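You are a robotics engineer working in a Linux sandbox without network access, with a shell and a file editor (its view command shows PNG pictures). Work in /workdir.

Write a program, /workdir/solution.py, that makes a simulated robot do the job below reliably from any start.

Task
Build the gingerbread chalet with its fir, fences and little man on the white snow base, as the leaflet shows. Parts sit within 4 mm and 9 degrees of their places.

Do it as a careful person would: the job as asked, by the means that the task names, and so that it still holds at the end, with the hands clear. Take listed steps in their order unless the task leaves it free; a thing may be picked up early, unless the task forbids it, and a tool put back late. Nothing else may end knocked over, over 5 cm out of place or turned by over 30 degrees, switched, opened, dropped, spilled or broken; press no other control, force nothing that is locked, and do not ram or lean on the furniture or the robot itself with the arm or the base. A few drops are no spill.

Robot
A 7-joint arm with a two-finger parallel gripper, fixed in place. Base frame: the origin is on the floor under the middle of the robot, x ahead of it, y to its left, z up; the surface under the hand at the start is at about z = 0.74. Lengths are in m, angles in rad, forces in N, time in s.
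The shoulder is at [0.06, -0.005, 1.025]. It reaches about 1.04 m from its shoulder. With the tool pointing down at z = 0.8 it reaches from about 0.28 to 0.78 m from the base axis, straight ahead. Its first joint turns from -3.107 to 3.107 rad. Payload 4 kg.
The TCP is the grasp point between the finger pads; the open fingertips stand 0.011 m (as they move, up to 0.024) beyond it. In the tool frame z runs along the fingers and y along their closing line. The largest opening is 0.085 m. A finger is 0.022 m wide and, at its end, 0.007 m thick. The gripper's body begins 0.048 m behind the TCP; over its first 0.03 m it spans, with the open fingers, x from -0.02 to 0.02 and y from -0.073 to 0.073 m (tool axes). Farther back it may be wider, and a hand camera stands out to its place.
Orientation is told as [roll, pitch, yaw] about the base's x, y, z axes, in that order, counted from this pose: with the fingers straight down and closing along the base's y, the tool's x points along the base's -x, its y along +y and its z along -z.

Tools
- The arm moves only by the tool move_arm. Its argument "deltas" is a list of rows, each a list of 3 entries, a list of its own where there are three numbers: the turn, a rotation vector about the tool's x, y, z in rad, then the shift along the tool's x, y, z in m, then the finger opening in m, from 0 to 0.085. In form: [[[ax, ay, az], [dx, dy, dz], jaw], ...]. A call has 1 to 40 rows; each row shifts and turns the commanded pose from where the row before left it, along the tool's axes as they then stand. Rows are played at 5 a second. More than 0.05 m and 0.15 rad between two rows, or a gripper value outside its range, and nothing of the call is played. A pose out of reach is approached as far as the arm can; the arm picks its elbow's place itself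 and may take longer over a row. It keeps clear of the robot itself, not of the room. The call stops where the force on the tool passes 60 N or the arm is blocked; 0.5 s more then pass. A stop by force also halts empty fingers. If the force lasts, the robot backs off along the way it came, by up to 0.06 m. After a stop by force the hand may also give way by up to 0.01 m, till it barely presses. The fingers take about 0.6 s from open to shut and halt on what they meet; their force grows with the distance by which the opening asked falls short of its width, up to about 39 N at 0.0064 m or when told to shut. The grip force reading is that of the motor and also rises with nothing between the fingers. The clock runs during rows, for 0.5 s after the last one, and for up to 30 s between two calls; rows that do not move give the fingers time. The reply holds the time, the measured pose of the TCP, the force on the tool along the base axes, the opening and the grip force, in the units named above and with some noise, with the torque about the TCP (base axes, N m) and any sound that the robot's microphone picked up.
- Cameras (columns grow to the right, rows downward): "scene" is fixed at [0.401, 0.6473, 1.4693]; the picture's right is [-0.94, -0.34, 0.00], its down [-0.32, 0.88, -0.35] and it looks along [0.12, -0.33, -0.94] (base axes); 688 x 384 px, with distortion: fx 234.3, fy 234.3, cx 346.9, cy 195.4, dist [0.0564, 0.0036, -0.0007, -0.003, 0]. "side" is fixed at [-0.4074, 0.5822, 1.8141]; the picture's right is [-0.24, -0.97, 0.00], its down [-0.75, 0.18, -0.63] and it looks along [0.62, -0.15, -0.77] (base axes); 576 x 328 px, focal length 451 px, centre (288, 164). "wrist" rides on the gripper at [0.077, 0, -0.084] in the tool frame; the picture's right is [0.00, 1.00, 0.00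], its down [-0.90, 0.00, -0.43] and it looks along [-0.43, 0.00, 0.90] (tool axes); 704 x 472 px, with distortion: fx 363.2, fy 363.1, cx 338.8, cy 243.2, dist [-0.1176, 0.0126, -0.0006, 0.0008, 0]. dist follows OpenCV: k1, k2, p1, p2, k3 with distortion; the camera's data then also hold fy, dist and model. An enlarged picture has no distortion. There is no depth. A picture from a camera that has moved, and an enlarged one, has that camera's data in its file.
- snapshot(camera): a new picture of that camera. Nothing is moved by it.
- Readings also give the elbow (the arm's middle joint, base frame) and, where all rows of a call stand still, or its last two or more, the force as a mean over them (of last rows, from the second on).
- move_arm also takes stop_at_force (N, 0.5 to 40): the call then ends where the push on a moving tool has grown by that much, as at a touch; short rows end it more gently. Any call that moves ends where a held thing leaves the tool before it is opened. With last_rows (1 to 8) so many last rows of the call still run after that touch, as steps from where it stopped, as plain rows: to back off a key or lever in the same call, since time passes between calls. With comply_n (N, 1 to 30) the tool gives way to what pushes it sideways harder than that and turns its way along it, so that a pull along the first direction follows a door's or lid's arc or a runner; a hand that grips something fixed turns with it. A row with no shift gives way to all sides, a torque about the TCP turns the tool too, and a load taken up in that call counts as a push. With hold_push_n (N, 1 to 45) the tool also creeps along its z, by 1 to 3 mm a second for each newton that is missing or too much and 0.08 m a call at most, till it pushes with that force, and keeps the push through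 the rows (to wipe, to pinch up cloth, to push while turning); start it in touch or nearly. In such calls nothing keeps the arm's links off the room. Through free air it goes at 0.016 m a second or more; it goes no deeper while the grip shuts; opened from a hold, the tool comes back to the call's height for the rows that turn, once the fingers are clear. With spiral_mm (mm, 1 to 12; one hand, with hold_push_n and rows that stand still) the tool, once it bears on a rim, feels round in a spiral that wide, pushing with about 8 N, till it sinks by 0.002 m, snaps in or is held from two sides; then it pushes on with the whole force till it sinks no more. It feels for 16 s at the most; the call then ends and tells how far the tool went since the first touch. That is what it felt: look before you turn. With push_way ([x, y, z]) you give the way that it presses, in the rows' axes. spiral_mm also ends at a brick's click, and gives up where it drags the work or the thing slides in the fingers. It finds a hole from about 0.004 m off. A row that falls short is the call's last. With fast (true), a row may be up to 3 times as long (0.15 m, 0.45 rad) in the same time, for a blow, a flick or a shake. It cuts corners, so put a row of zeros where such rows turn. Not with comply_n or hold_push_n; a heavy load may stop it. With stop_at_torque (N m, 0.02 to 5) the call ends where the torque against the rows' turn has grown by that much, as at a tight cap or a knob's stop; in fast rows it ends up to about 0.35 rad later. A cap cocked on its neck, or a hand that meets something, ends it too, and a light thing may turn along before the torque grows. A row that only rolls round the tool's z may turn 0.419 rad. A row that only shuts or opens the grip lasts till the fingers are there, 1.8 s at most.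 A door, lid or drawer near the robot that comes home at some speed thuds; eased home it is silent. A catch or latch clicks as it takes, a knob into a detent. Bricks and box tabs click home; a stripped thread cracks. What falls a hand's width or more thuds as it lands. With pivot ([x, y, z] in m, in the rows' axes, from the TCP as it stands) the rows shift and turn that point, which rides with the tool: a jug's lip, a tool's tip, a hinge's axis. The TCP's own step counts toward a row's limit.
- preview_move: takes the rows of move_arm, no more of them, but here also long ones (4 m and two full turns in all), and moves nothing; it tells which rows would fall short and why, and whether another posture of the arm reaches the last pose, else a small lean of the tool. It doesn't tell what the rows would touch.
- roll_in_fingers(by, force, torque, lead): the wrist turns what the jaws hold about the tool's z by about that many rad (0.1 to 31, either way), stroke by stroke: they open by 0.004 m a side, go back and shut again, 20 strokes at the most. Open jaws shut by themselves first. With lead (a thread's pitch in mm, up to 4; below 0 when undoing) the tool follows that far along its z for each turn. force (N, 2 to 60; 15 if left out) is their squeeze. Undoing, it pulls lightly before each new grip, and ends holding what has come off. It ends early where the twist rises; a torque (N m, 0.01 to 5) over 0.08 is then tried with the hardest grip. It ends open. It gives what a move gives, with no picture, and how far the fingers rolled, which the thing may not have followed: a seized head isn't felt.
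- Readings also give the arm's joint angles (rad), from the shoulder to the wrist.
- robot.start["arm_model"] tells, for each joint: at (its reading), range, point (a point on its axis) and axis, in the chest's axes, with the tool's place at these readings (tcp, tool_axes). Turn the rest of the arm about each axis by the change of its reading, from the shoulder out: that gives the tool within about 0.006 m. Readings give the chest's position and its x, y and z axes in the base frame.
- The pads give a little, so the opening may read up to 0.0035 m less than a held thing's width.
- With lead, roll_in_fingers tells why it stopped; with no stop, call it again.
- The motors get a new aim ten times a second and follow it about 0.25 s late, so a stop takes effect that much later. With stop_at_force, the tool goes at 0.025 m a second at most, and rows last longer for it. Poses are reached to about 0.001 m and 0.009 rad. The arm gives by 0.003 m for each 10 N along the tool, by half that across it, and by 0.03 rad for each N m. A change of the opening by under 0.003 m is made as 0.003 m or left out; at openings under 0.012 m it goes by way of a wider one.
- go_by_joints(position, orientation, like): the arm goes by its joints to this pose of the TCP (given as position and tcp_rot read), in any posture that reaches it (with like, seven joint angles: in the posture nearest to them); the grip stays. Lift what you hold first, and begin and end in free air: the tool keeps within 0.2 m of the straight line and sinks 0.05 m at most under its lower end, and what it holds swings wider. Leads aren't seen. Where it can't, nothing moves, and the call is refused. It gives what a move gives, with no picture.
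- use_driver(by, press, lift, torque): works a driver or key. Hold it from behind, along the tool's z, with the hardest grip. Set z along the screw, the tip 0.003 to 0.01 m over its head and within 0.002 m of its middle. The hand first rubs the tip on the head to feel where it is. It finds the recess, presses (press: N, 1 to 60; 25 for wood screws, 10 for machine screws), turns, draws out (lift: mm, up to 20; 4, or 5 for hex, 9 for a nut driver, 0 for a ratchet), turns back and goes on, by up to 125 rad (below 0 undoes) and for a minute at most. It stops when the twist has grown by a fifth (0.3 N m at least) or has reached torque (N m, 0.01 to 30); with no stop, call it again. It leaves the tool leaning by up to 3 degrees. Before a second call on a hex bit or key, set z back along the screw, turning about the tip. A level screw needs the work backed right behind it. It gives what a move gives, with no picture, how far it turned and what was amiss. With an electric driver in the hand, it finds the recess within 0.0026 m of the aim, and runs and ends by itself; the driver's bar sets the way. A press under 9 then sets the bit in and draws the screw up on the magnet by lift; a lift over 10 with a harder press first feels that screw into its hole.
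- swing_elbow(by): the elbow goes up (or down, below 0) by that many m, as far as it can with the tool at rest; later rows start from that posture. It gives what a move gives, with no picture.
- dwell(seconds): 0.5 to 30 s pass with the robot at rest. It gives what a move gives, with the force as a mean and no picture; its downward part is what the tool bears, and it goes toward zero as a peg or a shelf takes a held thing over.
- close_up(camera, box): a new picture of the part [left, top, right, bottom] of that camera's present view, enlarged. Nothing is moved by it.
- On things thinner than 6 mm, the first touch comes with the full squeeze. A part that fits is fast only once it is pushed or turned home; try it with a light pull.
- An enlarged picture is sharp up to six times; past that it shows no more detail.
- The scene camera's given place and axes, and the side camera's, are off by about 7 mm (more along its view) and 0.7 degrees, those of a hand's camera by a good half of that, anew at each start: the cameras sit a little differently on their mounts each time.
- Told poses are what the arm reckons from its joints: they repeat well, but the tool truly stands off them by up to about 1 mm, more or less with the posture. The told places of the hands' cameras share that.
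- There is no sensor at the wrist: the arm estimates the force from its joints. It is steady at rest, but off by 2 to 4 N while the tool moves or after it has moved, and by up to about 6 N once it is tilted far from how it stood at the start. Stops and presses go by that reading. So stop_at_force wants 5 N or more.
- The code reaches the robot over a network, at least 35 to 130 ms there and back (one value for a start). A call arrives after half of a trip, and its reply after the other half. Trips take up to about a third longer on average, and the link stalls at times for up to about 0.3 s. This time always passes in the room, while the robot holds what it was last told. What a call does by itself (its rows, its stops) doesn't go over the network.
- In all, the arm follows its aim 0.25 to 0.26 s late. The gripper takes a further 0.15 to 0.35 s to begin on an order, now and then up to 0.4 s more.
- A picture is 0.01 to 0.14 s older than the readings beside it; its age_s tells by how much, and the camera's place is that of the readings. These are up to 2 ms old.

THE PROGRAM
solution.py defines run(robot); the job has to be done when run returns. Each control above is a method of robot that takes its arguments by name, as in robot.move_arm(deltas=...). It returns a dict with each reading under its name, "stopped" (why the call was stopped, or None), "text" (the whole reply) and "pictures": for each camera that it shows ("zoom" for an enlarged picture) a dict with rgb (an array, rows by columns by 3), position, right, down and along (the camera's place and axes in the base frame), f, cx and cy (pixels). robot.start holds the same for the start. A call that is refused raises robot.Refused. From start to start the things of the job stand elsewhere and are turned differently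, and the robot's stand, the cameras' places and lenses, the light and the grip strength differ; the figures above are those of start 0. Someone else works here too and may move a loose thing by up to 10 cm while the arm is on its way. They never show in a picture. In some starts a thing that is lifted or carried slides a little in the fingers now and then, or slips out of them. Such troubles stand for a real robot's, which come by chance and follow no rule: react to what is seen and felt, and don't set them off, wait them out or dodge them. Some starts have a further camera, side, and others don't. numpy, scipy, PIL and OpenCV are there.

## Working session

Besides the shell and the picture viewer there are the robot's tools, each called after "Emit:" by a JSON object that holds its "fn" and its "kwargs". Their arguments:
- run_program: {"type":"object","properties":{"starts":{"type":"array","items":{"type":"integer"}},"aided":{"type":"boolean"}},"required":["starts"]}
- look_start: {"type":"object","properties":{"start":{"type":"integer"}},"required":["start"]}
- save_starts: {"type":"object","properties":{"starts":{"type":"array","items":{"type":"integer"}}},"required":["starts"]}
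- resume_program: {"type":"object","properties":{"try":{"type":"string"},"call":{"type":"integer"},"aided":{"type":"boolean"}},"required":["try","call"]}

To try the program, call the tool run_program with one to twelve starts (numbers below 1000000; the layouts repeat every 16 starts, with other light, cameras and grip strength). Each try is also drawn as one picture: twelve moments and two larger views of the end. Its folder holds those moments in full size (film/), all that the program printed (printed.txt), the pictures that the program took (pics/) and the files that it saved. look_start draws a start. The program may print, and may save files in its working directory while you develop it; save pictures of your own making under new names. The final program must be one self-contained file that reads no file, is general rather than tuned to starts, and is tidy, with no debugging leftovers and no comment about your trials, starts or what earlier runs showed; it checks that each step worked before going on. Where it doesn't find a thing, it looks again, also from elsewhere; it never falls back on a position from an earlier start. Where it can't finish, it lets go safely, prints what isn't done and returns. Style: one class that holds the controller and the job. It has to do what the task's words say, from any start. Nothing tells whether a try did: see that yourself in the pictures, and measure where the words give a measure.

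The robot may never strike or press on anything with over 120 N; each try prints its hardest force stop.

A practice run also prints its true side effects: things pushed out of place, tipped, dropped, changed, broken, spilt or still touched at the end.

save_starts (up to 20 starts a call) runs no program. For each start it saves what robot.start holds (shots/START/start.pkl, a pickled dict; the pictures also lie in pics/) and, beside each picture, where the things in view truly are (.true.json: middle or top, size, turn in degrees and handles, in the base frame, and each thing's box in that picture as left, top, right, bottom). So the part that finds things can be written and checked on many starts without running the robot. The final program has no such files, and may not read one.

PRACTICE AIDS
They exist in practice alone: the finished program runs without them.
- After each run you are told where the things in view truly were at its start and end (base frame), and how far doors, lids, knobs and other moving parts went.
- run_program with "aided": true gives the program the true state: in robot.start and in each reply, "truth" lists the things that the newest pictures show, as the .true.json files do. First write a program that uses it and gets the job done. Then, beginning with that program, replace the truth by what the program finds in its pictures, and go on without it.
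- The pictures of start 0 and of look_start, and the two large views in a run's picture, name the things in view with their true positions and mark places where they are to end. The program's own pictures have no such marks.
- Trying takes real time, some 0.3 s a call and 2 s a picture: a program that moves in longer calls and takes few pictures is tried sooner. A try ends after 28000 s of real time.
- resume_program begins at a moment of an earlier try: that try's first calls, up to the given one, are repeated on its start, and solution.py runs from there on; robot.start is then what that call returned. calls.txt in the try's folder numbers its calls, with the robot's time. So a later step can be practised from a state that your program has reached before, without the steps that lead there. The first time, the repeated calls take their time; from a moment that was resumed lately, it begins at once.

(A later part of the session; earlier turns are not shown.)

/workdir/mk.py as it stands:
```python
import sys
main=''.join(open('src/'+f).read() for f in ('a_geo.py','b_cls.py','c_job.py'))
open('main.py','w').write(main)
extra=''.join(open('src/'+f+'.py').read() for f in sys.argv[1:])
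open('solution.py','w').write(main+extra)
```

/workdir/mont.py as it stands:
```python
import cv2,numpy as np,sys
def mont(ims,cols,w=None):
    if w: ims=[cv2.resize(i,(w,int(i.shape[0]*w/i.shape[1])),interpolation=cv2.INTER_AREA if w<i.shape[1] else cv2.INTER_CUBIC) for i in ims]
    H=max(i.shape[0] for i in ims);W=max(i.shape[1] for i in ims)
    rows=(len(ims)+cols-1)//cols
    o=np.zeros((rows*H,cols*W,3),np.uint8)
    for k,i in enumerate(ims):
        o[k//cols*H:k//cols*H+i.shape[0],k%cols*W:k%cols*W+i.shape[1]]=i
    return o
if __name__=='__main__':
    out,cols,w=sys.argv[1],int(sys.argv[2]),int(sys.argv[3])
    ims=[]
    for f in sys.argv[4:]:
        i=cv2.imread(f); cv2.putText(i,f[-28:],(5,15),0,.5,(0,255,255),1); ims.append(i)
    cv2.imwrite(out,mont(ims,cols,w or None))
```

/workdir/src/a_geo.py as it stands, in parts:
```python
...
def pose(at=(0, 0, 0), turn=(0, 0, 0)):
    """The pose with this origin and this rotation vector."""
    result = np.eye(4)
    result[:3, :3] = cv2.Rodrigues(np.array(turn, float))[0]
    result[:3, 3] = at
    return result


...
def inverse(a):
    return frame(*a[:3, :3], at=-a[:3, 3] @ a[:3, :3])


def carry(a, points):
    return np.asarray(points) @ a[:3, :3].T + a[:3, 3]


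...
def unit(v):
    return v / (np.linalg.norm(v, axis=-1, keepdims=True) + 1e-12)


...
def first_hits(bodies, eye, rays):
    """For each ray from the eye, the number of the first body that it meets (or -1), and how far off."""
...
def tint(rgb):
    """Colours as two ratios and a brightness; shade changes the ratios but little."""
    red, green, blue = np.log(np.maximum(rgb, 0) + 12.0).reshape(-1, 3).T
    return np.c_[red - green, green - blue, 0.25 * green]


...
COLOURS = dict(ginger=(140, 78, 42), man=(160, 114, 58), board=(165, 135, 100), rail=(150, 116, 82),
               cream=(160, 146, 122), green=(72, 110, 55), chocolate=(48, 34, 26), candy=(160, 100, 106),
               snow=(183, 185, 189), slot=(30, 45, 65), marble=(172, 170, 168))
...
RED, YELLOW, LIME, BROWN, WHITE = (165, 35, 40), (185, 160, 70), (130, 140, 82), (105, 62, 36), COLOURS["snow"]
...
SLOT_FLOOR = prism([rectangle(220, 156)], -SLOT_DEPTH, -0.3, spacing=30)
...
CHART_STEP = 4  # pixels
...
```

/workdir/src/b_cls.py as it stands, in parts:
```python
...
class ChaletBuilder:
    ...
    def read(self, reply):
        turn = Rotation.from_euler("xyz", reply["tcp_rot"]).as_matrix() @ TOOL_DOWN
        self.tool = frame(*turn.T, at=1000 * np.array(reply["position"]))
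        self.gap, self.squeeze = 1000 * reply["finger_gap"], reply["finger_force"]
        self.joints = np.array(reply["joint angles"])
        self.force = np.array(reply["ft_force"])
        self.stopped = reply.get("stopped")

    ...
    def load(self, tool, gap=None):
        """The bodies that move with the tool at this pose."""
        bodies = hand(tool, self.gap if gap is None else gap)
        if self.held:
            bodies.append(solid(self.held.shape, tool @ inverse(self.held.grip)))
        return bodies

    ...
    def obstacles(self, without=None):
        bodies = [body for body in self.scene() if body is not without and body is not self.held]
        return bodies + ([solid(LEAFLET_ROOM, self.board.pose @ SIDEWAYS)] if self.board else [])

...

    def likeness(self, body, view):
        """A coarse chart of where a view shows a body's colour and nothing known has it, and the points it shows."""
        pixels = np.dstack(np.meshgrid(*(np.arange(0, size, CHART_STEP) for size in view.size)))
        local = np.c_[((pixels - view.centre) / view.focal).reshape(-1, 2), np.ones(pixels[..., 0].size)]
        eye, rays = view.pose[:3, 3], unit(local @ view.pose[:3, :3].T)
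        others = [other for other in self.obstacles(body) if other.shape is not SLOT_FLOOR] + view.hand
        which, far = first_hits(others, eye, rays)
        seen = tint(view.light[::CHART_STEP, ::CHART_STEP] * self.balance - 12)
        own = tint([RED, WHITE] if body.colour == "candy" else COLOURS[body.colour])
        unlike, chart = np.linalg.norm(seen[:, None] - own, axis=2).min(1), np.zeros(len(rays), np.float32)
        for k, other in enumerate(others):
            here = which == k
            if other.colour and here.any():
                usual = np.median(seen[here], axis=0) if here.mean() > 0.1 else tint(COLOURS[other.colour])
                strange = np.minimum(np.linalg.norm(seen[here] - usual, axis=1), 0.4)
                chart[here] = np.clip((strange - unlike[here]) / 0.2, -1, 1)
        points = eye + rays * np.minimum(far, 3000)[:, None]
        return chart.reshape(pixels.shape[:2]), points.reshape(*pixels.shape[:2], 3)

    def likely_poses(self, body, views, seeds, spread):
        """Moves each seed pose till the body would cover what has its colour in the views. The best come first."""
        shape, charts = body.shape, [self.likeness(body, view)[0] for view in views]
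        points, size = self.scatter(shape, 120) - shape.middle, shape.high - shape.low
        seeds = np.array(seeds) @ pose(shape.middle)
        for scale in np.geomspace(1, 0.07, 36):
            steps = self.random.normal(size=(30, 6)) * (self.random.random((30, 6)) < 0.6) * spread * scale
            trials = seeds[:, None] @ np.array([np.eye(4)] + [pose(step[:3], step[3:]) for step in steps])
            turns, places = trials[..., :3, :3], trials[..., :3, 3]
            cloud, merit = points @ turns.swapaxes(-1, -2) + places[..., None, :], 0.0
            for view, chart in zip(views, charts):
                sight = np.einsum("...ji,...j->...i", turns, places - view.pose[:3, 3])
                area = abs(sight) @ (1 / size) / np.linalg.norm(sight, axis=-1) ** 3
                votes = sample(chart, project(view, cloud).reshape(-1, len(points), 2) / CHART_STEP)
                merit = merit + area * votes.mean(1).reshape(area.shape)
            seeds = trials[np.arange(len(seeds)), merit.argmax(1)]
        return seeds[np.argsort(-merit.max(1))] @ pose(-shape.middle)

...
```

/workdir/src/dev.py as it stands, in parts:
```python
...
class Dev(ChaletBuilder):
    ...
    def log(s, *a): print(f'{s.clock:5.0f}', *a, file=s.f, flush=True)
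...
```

```bash
cd /workdir && cat t29.py off.py && ls runs | tail -15
```

```text
# likeness charts: t29.py run:chartno ...
from off import *
ims=[]
for a in sys.argv[1:]:
    run,n=a.split(':'); c,b,views,d=load(run,int(n)); v=views[0]; b.lost=True
    ch,pts=c.likeness(b,v); im=cv2.resize(np.ascontiguousarray(v.rgb[:,:,::-1]),(400,270),interpolation=cv2.INTER_AREA)
    g=cv2.cvtColor(cv2.resize(np.uint8(127+127*ch),(400,270),interpolation=cv2.INTER_NEAREST),cv2.COLOR_GRAY2BGR); cv2.putText(im,f'{n} {b.kind}',(3,14),0,.5,(0,255,255),1)
    ims.append(np.hstack([im,g]))
if len(ims)%2: ims.append(ims[0]*0)
cv2.imwrite('v/a.jpg',np.vstack([np.hstack(ims[i:i+2]) for i in range(0,len(ims),2)]))
import pickle,sys,cv2,numpy as np
import main
from main import *
from mont import mont
class R:
    def __init__(s,n=0): s.start=pickle.load(open(f'shots/{n}/start.pkl','rb'))
def load(run,n):
    d=pickle.load(open(f'runs/{run}/F{n:03d}.pk','rb')); st=d['state']
    c=ChaletBuilder(R()); c.mount=st['mount']; c.balance=st.get('balance',c.balance)
    c.base=solid(BASE,st['base'],'snow')
    if st['board'] is not None:
        c.board=solid(BOARD,st['board'],'board'); c.lay_out()
        for p,(a,b,l,g) in zip(c.parts,st['parts']): p.pose,p.place,p.lost,p.grip=a,b,l,g
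    views=[]
    for v in d['views']:
        rgb=cv2.imread(f"runs/{run}/L{v['n']:03d}.png")[:,:,::-1]
        w=c.view_of(dict(rgb=rgb,f=v['focal'],cx=v['centre'][0]+.5,cy=v['centre'][1]+.5),v['pose']); w.rgb=rgb; w.tool=v['tool']; w.gap=v['gap']; w.hand=hand(v['tool'],v['gap'],False); views.append(w)
    body=c.base if d['who']=='base' else c.board if d['who']=='board' else c.parts[d['who']]
    if st.get('held') is not None: c.held=c.parts[st['held']]; n=len(c.held.shape.points); c.held.trim=np.r_[st.get('trim',[]),np.zeros(n)][:n]
    return c,body,views,d
def wire(view,bodies,k=1.5,im=None):
    if im is None: im=cv2.resize(np.ascontiguousarray(view.rgb[:,:,::-1]),None,fx=k,fy=k,interpolation=cv2.INTER_CUBIC)
    for body in bodies:
        s=body.shape
        for loop in s.loops:
            for z,col in ((s.low[2],(255,255,0)),(s.high[2],(0,255,255))):
                p=(project(view,carry(body.pose,np.c_[loop,np.full(len(loop),z)]))+.5)*k-.5
                cv2.polylines(im,[np.int32(p*16)],True,col,1,cv2.LINE_AA,4)
    return im
def f1(v,n=1): return '['+' '.join(f'{x:.{n}f}' for x in np.ravel(v))+']'
def d6(a,b):
    d=difference(a,b); return f1(d[:3],2)+f1(d[3:]*1000,0)
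def overlay(c,body,view,k=1.0):
    im=cv2.resize(np.ascontiguousarray(view.rgb[:,:,::-1]),None,fx=k,fy=k,interpolation=cv2.INTER_CUBIC); e=c.edges(body,view,1.2)
    if e:
        ok=(e.strength[:,abs(np.arange(-60,61)*e.pitch[0,0])<max(.3,e.blur[0,0])].max(1)>.25)
        for (u,v),g in zip((project(view,e.points)+.5)*k-.5,ok): cv2.circle(im,(int(u*16),int(v*16)),20,(0,255,0) if g else (255,0,255),-1,cv2.LINE_AA,4)
    return im
029_start10
029_start11
029_start12
029_start13
029_start14
029_start15
030_start16
030_start17
030_start18
030_start19
030_start20
030_start21
030_start22
030_start23
031_start7
```

```bash
cd /workdir && export OMP_NUM_THREADS=1 && python3 mk.py && python3 t29.py 031_start7:91 031_start7:92 031_start7:473 031_start7:474 031_start7:475 031_start7:623 031_start7:701 031_start7:799 && grep -nE "DROP|NEAR|PLAN|BRING|TRUE new" runs/031_start7/log.txt | cut -c1-150 | head -120
```

```text
1:   15    TRUE new chalet leaflet [782 -268 873] -87.0 0
18:   93 DROP at [552 -95 973]
21:  122    TRUE new gingerbread gable [550 -6 797] 90.0 90
31:  146 NEAR c105 gable [563 -59 752]
41:  168 NEAR -> False [550.2 -34.5 822.3] y [0.01 -0.42 0.91] z [1.00 0.02 0.00]
42:  168 NEAR c120 gable [561 -15 752]
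59:  209 NEAR -> False [552.9 -24.8 806.1] y [-0.03 -0.73 0.68] z [1.00 0.03 0.07]
60:  209 NEAR c142 gable [560 30 760]
77:  242 NEAR -> True [549.6 -6.8 797.1] y [-0.03 1.00 0.00] z [-1.00 -0.03 -0.00]
78:  242 PLAN gable None 0s
79:  242 BRING c164 gable False
80:  242 PLAN gable None 4s
81:  242 BRING c164 gable False
89:  364 DROP at [465 -18 938]
146:  505    TRUE new gingerbread wall [527 -145 795] 3.0 0
150:  505 BRING c376 wall True
203:  618    TRUE new gingerbread wall [530 -225 795] 2.0 0
207:  618 BRING c464 wall True
215:  648 DROP at [553 -318 949]
218:  674    TRUE new chocolate door [560 -317 805] -86.0 0
228:  703 NEAR c523 door [235 157 740]
238:  731 NEAR -> False [191.0 220.8 853.4] y [-0.02 1.00 0.07] z [-0.33 -0.07 0.94]
239:  731 NEAR c538 door [243 -408 740]
249:  766 NEAR -> False [188.3 -414.7 838.6] y [0.08 -0.99 0.06] z [0.27 0.08 0.96]
250:  766 NEAR c554 door [239 -126 740]
260:  795 NEAR -> False [223.6 -90.1 786.6] y [0.80 0.58 0.14] z [0.05 0.16 -0.99]
261:  795 NEAR c569 door [238 -252 740]
271:  825 NEAR -> False [171.6 -307.7 876.3] y [0.54 -0.77 0.35] z [-0.00 0.41 0.91]
275:  845 NEAR c599 door [243 22 740]
285:  869 NEAR -> False [239.4 97.3 786.1] y [0.00 -1.00 -0.01] z [0.13 -0.01 0.99]
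286:  869 NEAR c614 door [232 -41 740]
296:  900 NEAR -> False [243.5 26.0 791.5] y [-0.02 -1.00 0.07] z [0.33 0.06 0.94]
297:  900 NEAR c630 door [220 -373 740]
307:  935 NEAR -> False [167.9 -386.4 838.4] y [0.07 -1.00 0.06] z [0.20 0.08 0.98]
308:  935 BRING c646 door False
309:  935 PLAN roof None 3s
310:  935 PLAN roof None 2s
318:  980 DROP at [521 -25 927]
320: 1006    TRUE new gingerbread roof [486 -107 795] 87.0 40
330: 1033 NEAR c715 roof [508 -112 778]
349: 1072 NEAR -> True [485.2 -107.5 795.2] y [-1.00 -0.02 -0.07] z [-0.07 0.64 0.77]
452: 1216    TRUE new gingerbread roof [533 109 802] -177.0 46
453: 1216    TRUE new gingerbread roof [562 108 791] -87.0 79
463: 1243 NEAR c834 roof [517 142 752]
482: 1282 NEAR -> False [528.8 124.3 788.1] y [0.18 0.96 -0.22] z [-0.70 0.28 0.66]
483: 1282 NEAR c854 roof [604 218 740]
499: 1303 NEAR -> False [665.4 109.8 721.0] y [-0.41 0.68 0.61] z [-0.91 -0.24 -0.34]
500: 1303 NEAR c869 roof [602 123 752]
519: 1345 NEAR -> False [560.7 112.1 785.2] y [0.29 -0.11 0.95] z [-0.95 -0.12 0.27]
520: 1345 NEAR c889 roof [593 174 752]
536: 1366 NEAR -> False [532.4 106.1 748.5] y [0.98 0.15 0.12] z [0.08 0.29 -0.95]
540: 1387 NEAR c919 roof [240 150 740]
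556: 1415 NEAR -> False [144.4 272.6 678.5] y [0.16 -0.09 0.98] z [-0.58 -0.82 0.01]
557: 1415 NEAR c934 roof [602 81 752]
573: 1445 NEAR -> False [541.0 82.8 735.3] y [-0.90 -0.07 -0.43] z [0.43 0.01 -0.90]
574: 1445 NEAR c950 roof [559 -60 752]
593: 1477 NEAR -> False [555.9 43.5 742.4] y [-0.11 -0.56 0.82] z [0.99 -0.02 0.12]
594: 1477 BRING c967 roof False
608: 1519 NEAR c997 roof [583 167 752]
624: 1546 NEAR -> False [557.6 105.7 788.2] y [-0.15 -0.06 0.99] z [-0.99 -0.02 -0.15]
625: 1546 NEAR c1012 roof [594 221 740]
644: 1594 NEAR -> False [548.3 123.5 793.4] y [0.11 0.95 0.30] z [-0.96 0.17 -0.21]
645: 1594 NEAR c1033 roof [518 142 752]
661: 1611 NEAR -> False [544.0 122.4 780.7] y [0.26 -0.96 -0.11] z [0.58 0.25 -0.78]
662: 1611 NEAR c1045 roof [507 96 760]
681: 1656 NEAR -> False [530.7 116.0 788.8] y [-0.04 1.00 0.02] z [-0.73 -0.04 0.68]
685: 1677 NEAR c1080 roof [238 150 740]
701: 1706 NEAR -> False [158.7 248.8 759.0] y [0.94 -0.02 0.33] z [-0.04 0.99 0.16]
702: 1706 NEAR c1095 roof [600 81 752]
718: 1737 NEAR -> False [542.2 105.0 758.5] y [0.88 0.02 0.47] z [0.47 0.07 -0.88]
719: 1737 NEAR c1111 roof [242 81 740]
735: 1763 NEAR -> False [229.5 147.4 686.3] y [-0.94 0.35 -0.01] z [-0.35 -0.93 0.05]
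736: 1763 NEAR c1126 roof [558 -62 752]
752: 1796 NEAR -> False [556.4 -0.3 718.5] y [-0.10 0.02 0.99] z [0.99 0.02 0.10]
753: 1796 BRING c1142 roof False
761: 1818 DROP at [446 76 915]
764: 1847    TRUE new candy stick [473 74 758] -4.0 90
774: 1870 NEAR c1199 candy [307 -445 740]
784: 1898 NEAR -> False [305.8 -500.3 805.9] y [-0.03 0.00 1.00] z [0.04 -1.00 0.00]
785: 1898 NEAR c1214 candy [294 -314 740]
795: 1928 NEAR -> False [300.4 -343.8 798.4] y [-0.04 0.05 1.00] z [-0.02 1.00 -0.05]
796: 1928 NEAR c1229 candy [304 -563 740]
813: 1974 NEAR -> False [319.7 -643.6 860.9] y [0.00 -0.06 1.00] z [0.02 1.00 0.05]
814: 1974 NEAR c1254 candy [690 -573 740]
815: 1974 NEAR -> False [319.7 -643.6 860.9] y [0.00 -0.06 1.00] z [0.02 1.00 0.05]
816: 1974 NEAR c1254 candy [494 -636 740]
817: 1974 NEAR -> False [319.7 -643.6 860.9] y [0.00 -0.06 1.00] z [0.02 1.00 0.05]
821: 2002 NEAR c1270 candy [300 -115 740]
831: 2031 NEAR -> False [304.9 -113.5 791.3] y [-0.06 0.05 1.00] z [-0.03 1.00 -0.05]
832: 2031 NEAR c1285 candy [296 50 740]
853: 2077 NEAR -> False [307.6 11.0 795.5] y [-0.76 0.02 0.65] z [0.03 -1.00 0.06]
854: 2077 NEAR c1312 candy [292 186 740]
864: 2101 NEAR -> False [314.9 227.9 821.6] y [-0.34 -0.68 0.65] z [0.34 0.56 0.76]
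865: 2101 BRING c1327 candy False
873: 2132 DROP at [541 -374 957]
876: 2156    TRUE new fir half with a split top [541 -357 790] -87.0 41
886: 2178 NEAR c1383 lower_fir [548 -351 752]
899: 2212 NEAR -> True [541.2 -357.9 791.2] y [-0.03 0.65 0.76] z [-1.00 -0.03 -0.01]
907: 2247    TRUE new chocolate door [598 -315 779] -86.0 143
914: 2268    TRUE new chocolate door [600 -316 777] -85.0 147
944: 2289    TRUE new fir half with a split top [538 -292 804] -87.0 0
948: 2289 BRING c1448 lower_fir True
956: 2320 DROP at [585 -371 1002]
959: 2348    TRUE new fir half with a split foot [586 -371 799] -62.0 0
969: 2372 NEAR c1517 upper_fir [598 -357 752]
982: 2400 NEAR -> True [584.9 -370.6 799.6] y [0.00 -0.00 1.00] z [0.88 0.48 0.00]
1056: 2476    TRUE new fir half with a split foot [537 -293 813] 2.0 0
1064: 2482 BRING c1593 upper_fir True
1072: 2502 DROP at [494 -417 947]
1075: 2531    TRUE new white chocolate fence [496 -416 772] -87.0 0
1085: 2559 NEAR c1650 fence [245 -407 740]
1102: 2597 NEAR -> False [301.7 -495.6 880.0] y [0.80 0.23 0.55] z [0.59 -0.25 -0.76]
1103: 2597 NEAR c1675 fence [374 -427 752]
1113: 2628 NEAR -> False [373.6 -534.4 548.2] y [-0.19 0.14 0.97] z [0.05 0.99 -0.14]
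1114: 2628 NEAR c1690 fence [303 -442 740]
1124: 2657 NEAR -> False [311.3 -510.9 783.8] y [-0.89 -0.00 0.45] z [0.45 0.19 0.87]
1125: 2657 NEAR c1705 fence [485 -440 752]
1138: 2689 NEAR -> True [494.7 -415.9 774.4] y [-0.00 -0.01 1.00] z [-1.00 -0.04 -0.00]
1207: 2768    TRUE new white chocolate fence [443 -140 782] -87.0 90
1225: 2813 NEAR c1805 fence [383 -442 752]
```

View /workdir/v/a.jpg

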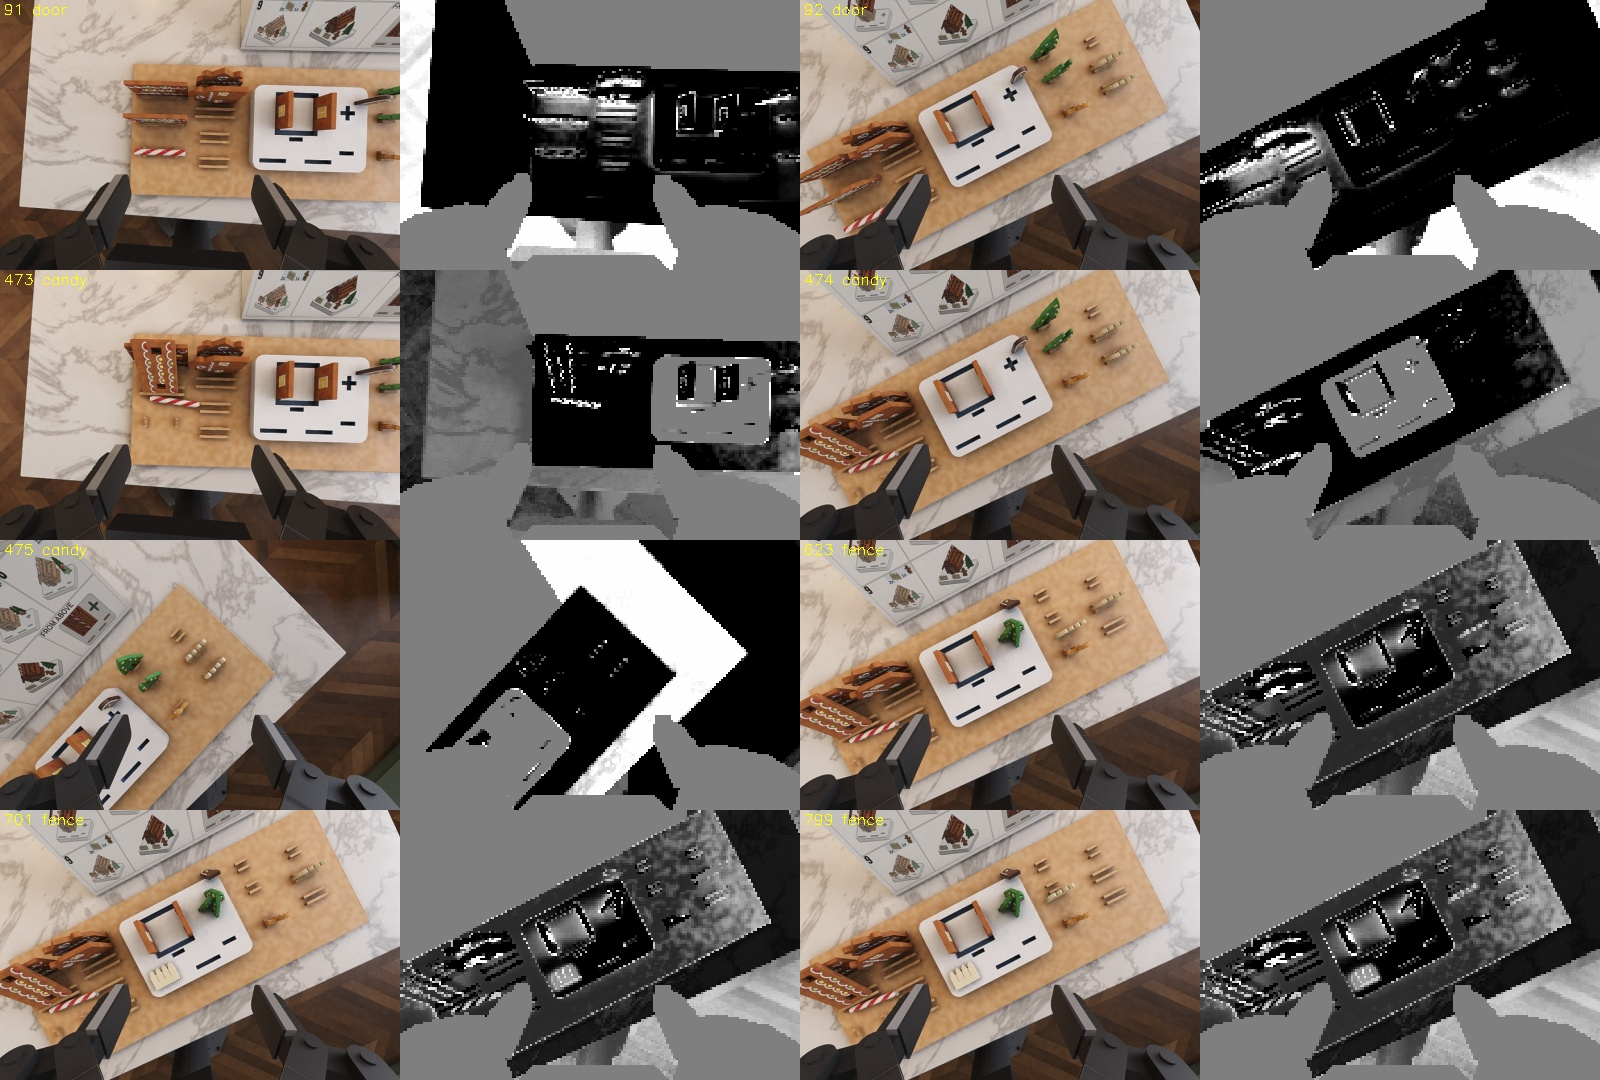

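```bash
cd /workdir && cat t13.py sc.py && python3 - <<'E'
import re,glob,numpy as np,collections
st=collections.defaultdict(list)
for f in sorted(glob.glob('runs/030_*/log.txt')):
    kind=None;last=None;sup=None;prev=None
    for l in open(f):
        m=re.search(r'PUT c\d+ (\w+)',l)
        if m: kind=m[1]
        m=re.search(r'fit\d+ L\S+ \w+\* ([\d.]+)/',l)
        if m: sup=float(m[1])
        m=re.search(r' watch \[(.*?)\]\[(.*?)\]',l)
        if m: last=(np.array(m[1].split(),float),np.array(m[2].split(),float),sup,prev); prev=sup
        m=re.search(r'went_in (\w+)',l)
        if m and last: st[kind,m[1]].append((np.linalg.norm(last[1]),(last[3] or 0)-last[2]))
for k,v in sorted(st.items()):
    v=np.array(v); print(k,len(v),'turn',np.sort(v[:,0])[-4:].round(),'supdrop',np.sort(v[:,1])[-4:].round(2))
E
```

```text
# sequential replay of watch on logged pictures
from off import *
import re,os
from multiprocessing import Pool
def seqs(run):
    out=[]; lastL=None; true=None
    for line in open(f'runs/{run}/log.txt'):
        if 'PICK c' in line: out.append([])
        m=re.search(r'in tool \[(.*)\] (\S+) (\S+)',line)
        if m: true=(np.array(m[1].split(),float),m[3])
        m=re.search(r'fit(\d+) L\[(\d+)\] (\w+)\*',line)
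        if m and m[2]!=lastL: lastL=m[2]; out[-1].append((int(m[1]),m[3],true)); true=None
    return [(run,s) for s in out if s]
def go(a):
    run,s=a; keep=None; res=[]; t0=None
    for n,kind,true in s:
        c,b,views,d=load(run,n); v=views[0]; c.tool=v.tool; c.look=lambda p=None: v
        b.play=main.FIRST_PLAY if keep is None else main.PLAY
        if keep is None: first=b.grip; b.support=0.8; b.trim=-0.023*((b.shape.points-b.shape.middle)@b.grip[:3,1])*(b.shape.faces[0]@b.grip[:3,1])*(v.gap>70)
        else: b.grip,b.support,b.trim=keep
        _,mo=c.watch(b); keep=(b.grip,b.support,b.trim)
        cs=b.shape.corners; dy=abs((carry(mo,cs)-cs)@b.pose[2,:3]).max()
        tot=first@inverse(b.grip); est=carry(inverse(b.grip),b.shape.middle)
        e=np.linalg.norm((est-true[0])[[0,2]]) if true else -1
        ang=1000*difference(np.eye(4),tot)[3+np.argmax(abs(first[:3,1]))]
        res.append(f'{n}:{dy:.1f}{"!" if dy>1.5 else ""}/{ang:.0f}/{b.support:.1f}'+(f'/E{e:.1f}' if e>1.7 else '')+(f'/t{true[1]}' if true and true[1] not in('0','1','45','44','46','90') else ''))
    return f'{run[-1]} {s[0][1]} '+' '.join(res)
if os.environ.get('SET'): exec(os.environ['SET'],vars(main))
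if __name__=='__main__':
    kinds=os.environ.get('K','').split()
    jobs=[x for r in sys.argv[1:] for x in seqs(r) if not kinds or x[1][0][1] in kinds]
    with Pool(2) as p:
        for r in p.imap(go,jobs): print(r)
import re,sys,numpy as np
for f in sys.argv[1:]:
    t=open(f).read(); L=[l.split() for l in t.split('\n') if l and not l.startswith('3 upper')]
    second=[float(re.search(r':([\d.]+)',l[3])[1]) for l in L if len(l)>3]
    later=[f'{l[0]}{l[1][:2]}{w.split("/")[0]}' for l in L for w in l[3:] if '!' in w]
    print(f,'E',len(re.findall('/E',t)),f"{sum(map(float,re.findall(r'/E([\d.]+)',t))):.0f}",'second',f'{np.mean(second):.2f}','support',f"{np.mean([float(x) for x in re.findall(r'/-?\d+/([\d.]+)',t)]):.3f}",len(later),' '.join(later), '|',[l for l in t.split('\n') if l.startswith('3 upper')][0][12:130])
('candy', 'False') 6 turn [13. 14. 15. 16.] supdrop [0.   0.07 0.17 0.27]
('candy', 'True') 11 turn [ 2.  2.  3. 10.] supdrop [0.01 0.06 0.07 0.13]
('door', 'True') 16 turn [ 6.  8.  9. 10.] supdrop [0.   0.01 0.07 1.  ]
('fence', 'False') 1 turn [83.] supdrop [0.06]
('fence', 'True') 32 turn [26. 28. 37. 81.] supdrop [0.05 0.07 0.09 0.1 ]
('gable', 'True') 32 turn [ 8.  9. 10. 12.] supdrop [0.06 0.09 0.12 0.13]
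('lower_fir', 'True') 16 turn [ 8.  8. 10. 10.] supdrop [0.04 0.08 0.2  0.21]
('man', 'True') 16 turn [17. 22. 22. 42.] supdrop [0.09 0.13 0.13 0.17]
('roof', 'True') 52 turn [ 9.  9. 12. 13.] supdrop [0.2  0.25 0.27 0.39]
('upper_fir', 'True') 40 turn [12. 13. 14. 15.] supdrop [0.05 0.06 0.07 0.08]
('wall', 'False') 3 turn [14. 15. 36.] supdrop [0.   0.1  0.13]
('wall', 'True') 64 turn [ 8.  9. 14. 14.] supdrop [0.12 0.13 0.14 0.2 ]
```

```bash
cd /workdir && export OMP_NUM_THREADS=1 && R=$(ls runs | grep -E "^030|^029"); K=fence python3 t13.py $R 031_start7 > a1.txt; cat a1.txt | cut -c1-200; mkdir -p /tmp/old && cat src_bak8/a_geo.py src_bak8/b_cls.py src_bak8/c_job.py > /tmp/old/main.py; cp off.py t13.py mont.py /tmp/old/; ln -sfn /workdir/runs /tmp/old/runs; ln -sfn /workdir/shots /tmp/old/shots; cd /tmp/old; sed -i 's/; c.balance=st.get(.balance.,c.balance)//' off.py; echo OLD; K=fence python3 t13.py $R 031_start7 | cut -c1-200
```

```text
0 fence 170:0.5/0/0.9 173:0.1/4/0.9 176:0.2/-23/0.9 178:0.9/-35/0.6
0 fence 182:0.3/3/0.9 185:0.0/10/0.9 188:0.7/-54/0.8 191:1.4/-52/0.6
1 fence 176:0.3/-1/0.5 179:0.0/-1/0.5 182:0.2/4/0.7 184:0.1/6/0.7
1 fence 188:0.3/5/0.8 191:0.1/14/0.9 194:0.3/-8/0.8 196:0.2/-18/0.7
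2 fence 169:0.4/18/0.9 172:0.0/27/0.9 175:0.2/14/0.9 177:0.1/11/0.8
2 fence 181:0.6/9/0.9 184:0.1/17/0.9 187:0.2/-14/0.8 189:0.3/-16/0.8
3 fence 196:0.2/7/0.9 199:0.1/11/0.9 202:0.2/2/0.8 204:0.4/1/0.8
3 fence 208:0.5/5/0.9 211:0.1/10/0.9 214:0.6/-2/0.9 216:0.0/0/0.7
4 fence 194:0.1/16/0.9 197:0.1/25/0.8 200:0.3/5/0.8 202:0.2/-1/0.7
4 fence 206:0.1/7/0.9 209:0.1/15/0.9 212:0.3/-1/0.8 214:0.1/-6/0.7
5 fence 175:0.3/18/0.9 178:0.1/22/0.9 181:0.3/3/0.8 183:1.2/-9/0.7
5 fence 188:0.3/7/0.9 191:0.1/12/0.9 194:0.3/3/0.9 196:0.3/-7/0.7
6 fence 239:0.4/4/0.9 242:0.1/11/0.9 245:0.3/-15/0.8 247:0.3/-23/0.6
6 fence 251:0.4/5/0.9 254:0.0/11/0.9 257:0.3/-3/0.8 259:0.3/-4/0.6
7 fence 165:0.4/-8/0.9 168:0.1/2/0.8 171:0.4/-32/0.8 173:0.6/-43/0.6
7 fence 177:0.2/-11/0.9 180:0.1/-17/0.9 183:0.6/57/0.8 185:0.9/57/0.5
8 fence 170:0.1/14/0.9 173:0.0/19/0.9 176:0.4/12/0.9 178:0.0/10/0.8
8 fence 182:0.2/6/0.9 185:0.1/10/0.8 188:0.5/4/0.8 190:0.1/-0/0.8
9 fence 156:0.1/4/0.9 159:0.0/8/0.9 162:2.8!/79/0.9 164:0.6/92/0.8 167:0.1/93/0.6 170:0.0/94/0.7
9 fence 174:0.3/2/0.9 177:0.1/6/1.0 180:0.4/-10/0.9 182:0.9/-22/0.6
0 fence 163:0.4/5/0.9 166:0.1/11/0.9 169:0.5/-12/0.9 171:0.6/-10/0.7
0 fence 175:0.4/8/0.9 178:0.1/15/0.9 181:0.7/15/0.9 183:0.2/8/0.9
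1 fence 166:0.6/14/0.9 169:0.1/17/0.9 172:0.2/1/0.9 174:0.7/-11/0.7
1 fence 178:0.4/11/0.9 181:0.1/15/0.9 184:0.3/-1/0.9 186:0.1/-2/0.7
2 fence 160:0.3/5/0.9 163:0.1/12/0.9 166:1.0/26/0.9 168:0.1/33/0.8
2 fence 172:0.3/5/0.8 175:0.1/14/0.8 178:0.6/-10/0.8 180:0.1/-25/0.7
3 fence 158:0.3/17/0.9 161:0.1/23/0.9 164:0.4/32/0.9 166:0.0/30/0.8
3 fence 170:0.4/2/0.9 173:0.1/10/0.8 176:0.9/13/0.9 178:0.3/-1/0.8
7 fence 666:0.5/10/0.8/E2.3 669:0.1/5/0.9/E2.4 672:0.0/9/0.9/E2.0 675:1.4/-112/0.7/E2.7/t10 677:2.5!/-85/0.4/E11.5/t21 680:1.0/-189/0.6/E12.7/t20 683:0.9/-271/0.6/E14.4/t20 686:0.0/-272/0.6/E14.9/t24 
OLD
0 fence 170:0.6/-0/1.0 173:0.1/3/0.9 176:0.2/-24/1.0 178:0.9/-34/0.9
0 fence 182:0.4/1/1.0 185:0.1/8/1.0 188:0.7/-54/0.9 191:1.5!/-56/0.8
1 fence 176:0.4/4/0.7 179:0.0/4/0.8 182:0.3/10/0.7 184:0.1/10/0.8
1 fence 188:0.3/4/0.9 191:0.1/13/0.9 194:0.2/-8/0.9 196:0.1/-14/1.0
2 fence 169:0.4/16/1.0 172:0.1/25/0.9 175:0.2/12/0.9 177:0.1/11/0.9
2 fence 181:0.5/7/1.0 184:0.1/16/1.0 187:0.2/-15/0.9 189:0.3/-16/0.9
3 fence 196:0.2/6/0.9 199:0.1/10/0.9 202:0.2/2/0.9 204:0.4/-2/1.0
3 fence 208:0.4/4/1.0 211:0.1/9/1.0 214:0.6/-3/1.0 216:0.1/1/0.9
4 fence 194:0.2/16/1.0 197:0.1/25/0.9 200:0.3/4/0.9 202:0.2/-4/0.9
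4 fence 206:0.1/5/1.0 209:0.1/14/1.0 212:0.3/-2/0.9 214:0.1/-4/1.0
5 fence 175:0.2/18/1.0 178:0.1/22/0.9 181:0.4/3/1.0 183:1.2/-4/0.9
5 fence 188:0.4/7/1.0 191:0.1/13/1.0 194:0.4/4/1.0 196:0.3/2/1.0
6 fence 239:0.4/3/0.9 242:0.1/10/0.9 245:0.3/-15/1.0 247:0.3/-23/0.9
6 fence 251:0.4/4/0.9 254:0.0/10/1.0 257:0.2/-4/0.9 259:0.3/-8/0.9
7 fence 165:0.4/-9/0.9 168:0.1/2/0.9 171:0.4/-33/0.9 173:0.5/-35/0.9
7 fence 177:0.1/-9/1.0 180:0.1/-14/1.0 183:0.6/60/1.0 185:1.1/168/0.9
8 fence 170:0.1/14/0.9 173:0.0/19/1.0 176:0.4/11/1.0 178:0.0/9/1.0
8 fence 182:0.4/7/1.0 185:0.1/12/1.0 188:0.6/-3/0.9 190:0.1/-4/0.9
9 fence 156:0.1/4/1.0 159:0.0/8/1.0 162:2.7!/78/0.9 164:0.6/90/0.9 167:0.1/94/0.6 170:0.0/95/0.8
9 fence 174:0.2/2/1.0 177:0.1/6/1.0 180:0.5/-10/0.9 182:0.8/-22/0.9
0 fence 163:0.3/3/1.0 166:0.1/9/1.0 169:0.5/-14/1.0 171:0.6/-9/1.0
0 fence 175:0.4/6/1.0 178:0.1/13/1.0 181:0.7/13/1.0 183:0.2/10/1.0
1 fence 166:0.6/13/1.0 169:0.1/16/0.9 172:0.2/0/1.0 174:0.7/-9/0.9
1 fence 178:0.3/9/1.0 181:0.1/13/1.0 184:0.4/-3/0.9 186:0.1/-2/0.9
2 fence 160:0.3/5/0.9 163:0.1/12/1.0 166:1.0/25/0.9 168:0.0/27/0.9
2 fence 172:0.4/4/0.9 175:0.0/13/0.9 178:0.6/-11/0.9 180:0.1/-24/0.9
3 fence 158:0.2/16/1.0 161:0.1/22/0.9 164:0.4/31/0.9 166:0.0/29/0.9
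3 fence 170:0.4/2/0.9 173:0.1/9/0.9 176:0.9/13/0.9 178:0.3/-0/0.9
7 fence 666:0.5/10/0.9/E2.3 669:0.1/4/1.0/E2.4 672:0.0/9/1.0/E2.0 675:0.3/-20/0.9/t10 677:1.8!/-22/0.3/E10.7/t21 680:0.3/-23/0.3/E10.9/t20 683:0.6/50/0.6/E11.0/t20 686:1.2/-65/0.8/E12.4/t24 689:0.3/-8
```

```bash
cd /workdir && python3 - <<'E'
import re
L=open('runs/031_start7/log.txt').read().split('\n')
prev=''
for i,l in enumerate(L):
    if re.search('DROP|TRUE new',l): print(l[:90])
    if 'chart' in l and not any('NEAR c' in x for x in L[max(0,i-3):i]) : 
        # sighting charts are followed by no fits
        j=i
        while 'chart' in L[j]: j+=1
        if 'NEAR c' in L[j] and 'chart' not in L[i-1]: print('   ',[re.search(r'chart(\d+)',x)[1] for x in L[i:j]],L[j].split()[3])
E
```

```text
   15    TRUE new chalet leaflet [782 -268 873] -87.0 0
   93 DROP at [552 -95 973]
  122    TRUE new gingerbread gable [550 -6 797] 90.0 90
    ['12', '13', '14'] gable
  364 DROP at [465 -18 938]
  505    TRUE new gingerbread wall [527 -145 795] 3.0 0
  618    TRUE new gingerbread wall [530 -225 795] 2.0 0
  648 DROP at [553 -318 949]
  674    TRUE new chocolate door [560 -317 805] -86.0 0
    ['91', '92', '93'] door
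    ['130', '131', '132'] door
  980 DROP at [521 -25 927]
 1006    TRUE new gingerbread roof [486 -107 795] 87.0 40
    ['163', '164', '165'] roof
 1216    TRUE new gingerbread roof [533 109 802] -177.0 46
 1216    TRUE new gingerbread roof [562 108 791] -87.0 79
    ['224', '225', '226'] roof
    ['289', '290', '291'] roof
    ['342', '343', '344'] roof
    ['407', '408', '409'] roof
 1818 DROP at [446 76 915]
 1847    TRUE new candy stick [473 74 758] -4.0 90
    ['473', '474', '475'] candy
 2132 DROP at [541 -374 957]
 2156    TRUE new fir half with a split top [541 -357 790] -87.0 41
    ['544', '545', '546'] lower_fir
 2247    TRUE new chocolate door [598 -315 779] -86.0 143
 2268    TRUE new chocolate door [600 -316 777] -85.0 147
 2289    TRUE new fir half with a split top [538 -292 804] -87.0 0
 2320 DROP at [585 -371 1002]
 2348    TRUE new fir half with a split foot [586 -371 799] -62.0 0
    ['576', '577', '578'] upper_fir
 2476    TRUE new fir half with a split foot [537 -293 813] 2.0 0
 2502 DROP at [494 -417 947]
 2531    TRUE new white chocolate fence [496 -416 772] -87.0 0
    ['622', '623', '624'] fence
 2768    TRUE new white chocolate fence [443 -140 782] -87.0 90
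    ['700', '701', '702'] fence
    ['748', '749', '750'] fence
 3166 DROP at [516 -398 951]
 3194    TRUE new white chocolate fence [517 -399 772] -87.0 0
    ['798', '799', '800'] fence
    ['852', '853', '854'] fence
 3588 DROP at [455 -349 952]
 3612    TRUE new gingerbread man [428 -384 762] -15.0 86
    ['903', '904', '905'] man
 3892    TRUE new gingerbread man [452 -296 801] 93.0 0
```

```bash
cd /workdir && cat > t31.py <<'E'
from off import *
cases=[((12,13,14),(550,-6,797)),((91,92,93),(560,-317,805)),((130,131,132),(560,-317,805)),((163,164,165),(486,-107,795)),((224,225,226),(533,109,802)),((473,474,475),(473,74,758)),((544,545,546),(541,-357,790)),((576,577,578),(586,-371,799)),((622,623,624),(496,-416,772)),((700,701,702),(443,-140,782)),((748,749,750),(443,-140,782)),((798,799,800),(517,-399,772)),((852,853,854),(517,-399,772)),((903,904,905),(428,-384,762))]
for ns,truth in cases:
    views=[]
    for n in ns:
        c,b,v,d=load('031_start7',n); views+=v
    b.lost=True
    pts=c.blotches(b,views)
    dist=[np.linalg.norm((p-truth)[:2]) for p in pts]
    print(b.kind,ns[0],len(pts),' '.join(f'{x:.0f}' for x in dist[:10]))
E
python3 - <<'E'
import re
p='src/b_cls.py'; s=open(p).read()
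old=s[s.index("    def likeness(self"):s.index("    def likely_poses")]
new='''    def likeness(self, body, view):
        """A coarse chart of where a view shows a body's colour and nothing known has it, and the points it shows."""
        pixels = np.dstack(np.meshgrid(*(np.arange(0, size, CHART_STEP) for size in view.size)))
        local = np.c_[((pixels - view.centre) / view.focal).reshape(-1, 2), np.ones(pixels[..., 0].size)]
        eye, rays = view.pose[:3, 3], unit(local @ view.pose[:3, :3].T)
        others = [other for other in self.obstacles(body) if other.shape is not SLOT_FLOOR] + view.hand
        which, far = first_hits(others, eye, rays)
        image = np.uint8(np.clip(view.light[::CHART_STEP, ::CHART_STEP] * self.balance - 12, 0, 255))
        radius = max(body.shape.high - body.shape.low) * view.focal / np.median(far) / CHART_STEP
        seen, around = tint(image), tint(cv2.medianBlur(image, 2 * int(min(1.3 * radius, 100)) + 1))
        own = tint([RED, WHITE] if body.colour == "candy" else COLOURS[body.colour])
        unlike, chart = np.linalg.norm(seen[:, None] - own, axis=2).min(1), np.zeros(len(rays), np.float32)
        for k, other in enumerate(others):
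            here = which == k
            if other.colour and here.any():
                usual = np.median(seen[here], axis=0) if here.mean() > 0.1 else tint(COLOURS[other.colour])
                strange = np.minimum(*(np.linalg.norm(seen[here] - each, axis=1) for each in (usual, around[here])))
                chart[here] = np.clip((np.minimum(strange, 0.4) - unlike[here]) / 0.2, -1, 1)
        points = eye + rays * np.minimum(far, 3000)[:, None]
        return chart.reshape(pixels.shape[:2]), points.reshape(*pixels.shape[:2], 3)

    def blotches(self, body, views):
        """Points on and round the board at which the views show a body's colour, the plainest first."""
        found = []
        for view in views:
            chart, points = self.likeness(body, view)
            offsets = carry(inverse(self.board.pose), points)
            merit = cv2.GaussianBlur(np.maximum(chart, 0) * (offsets[..., 1] > -175), (0, 0), 2.5)
            peaks = (merit == cv2.dilate(merit, np.ones((15, 15)))) & (merit > 0.05)
            peaks &= (abs(offsets) < (500, 250, 200)).all(2)
            found += zip(merit[peaks], points[peaks])
        weight = [sum(merit for merit, other in found if np.linalg.norm(other - point) < 30) + own
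                  for own, point in found]
        return [found[k][1] for k in np.argsort(weight)[::-1]]

'''
s=s.replace(old,new); open(p,'w').write(s)
E
export OMP_NUM_THREADS=1; python3 mk.py; python3 t31.py; python3 t29.py 031_start7:91 031_start7:92 031_start7:473 031_start7:474 031_start7:131 031_start7:623 031_start7:701 031_start7:853
```

```text
gable 12 8 60 42 37 69 394 394 482 493
door 91 15 319 290 417 420 316 64 5 13 183 175
door 130 12 302 293 423 109 104 107 16 16 415 184
roof 163 6 27 23 85 292 282 381
roof 224 10 65 63 130 37 88 83 172 502 501 596
candy 473 21 661 585 474 679 710 19 8 710 551 102
lower_fir 544 3 20 9 46
upper_fir 576 3 19 57 30
fence 622 25 410 409 476 448 172 216 7 9 565 529
fence 700 24 166 180 23 20 456 235 355 245 294 260
fence 748 22 145 176 181 205 241 228 166 329 21 26
fence 798 27 404 292 4 390 293 243 3 197 538 502
fence 852 23 189 465 526 391 484 400 486 414 287 594
man 903 8 6 2 13 629 574 542 192 263
```

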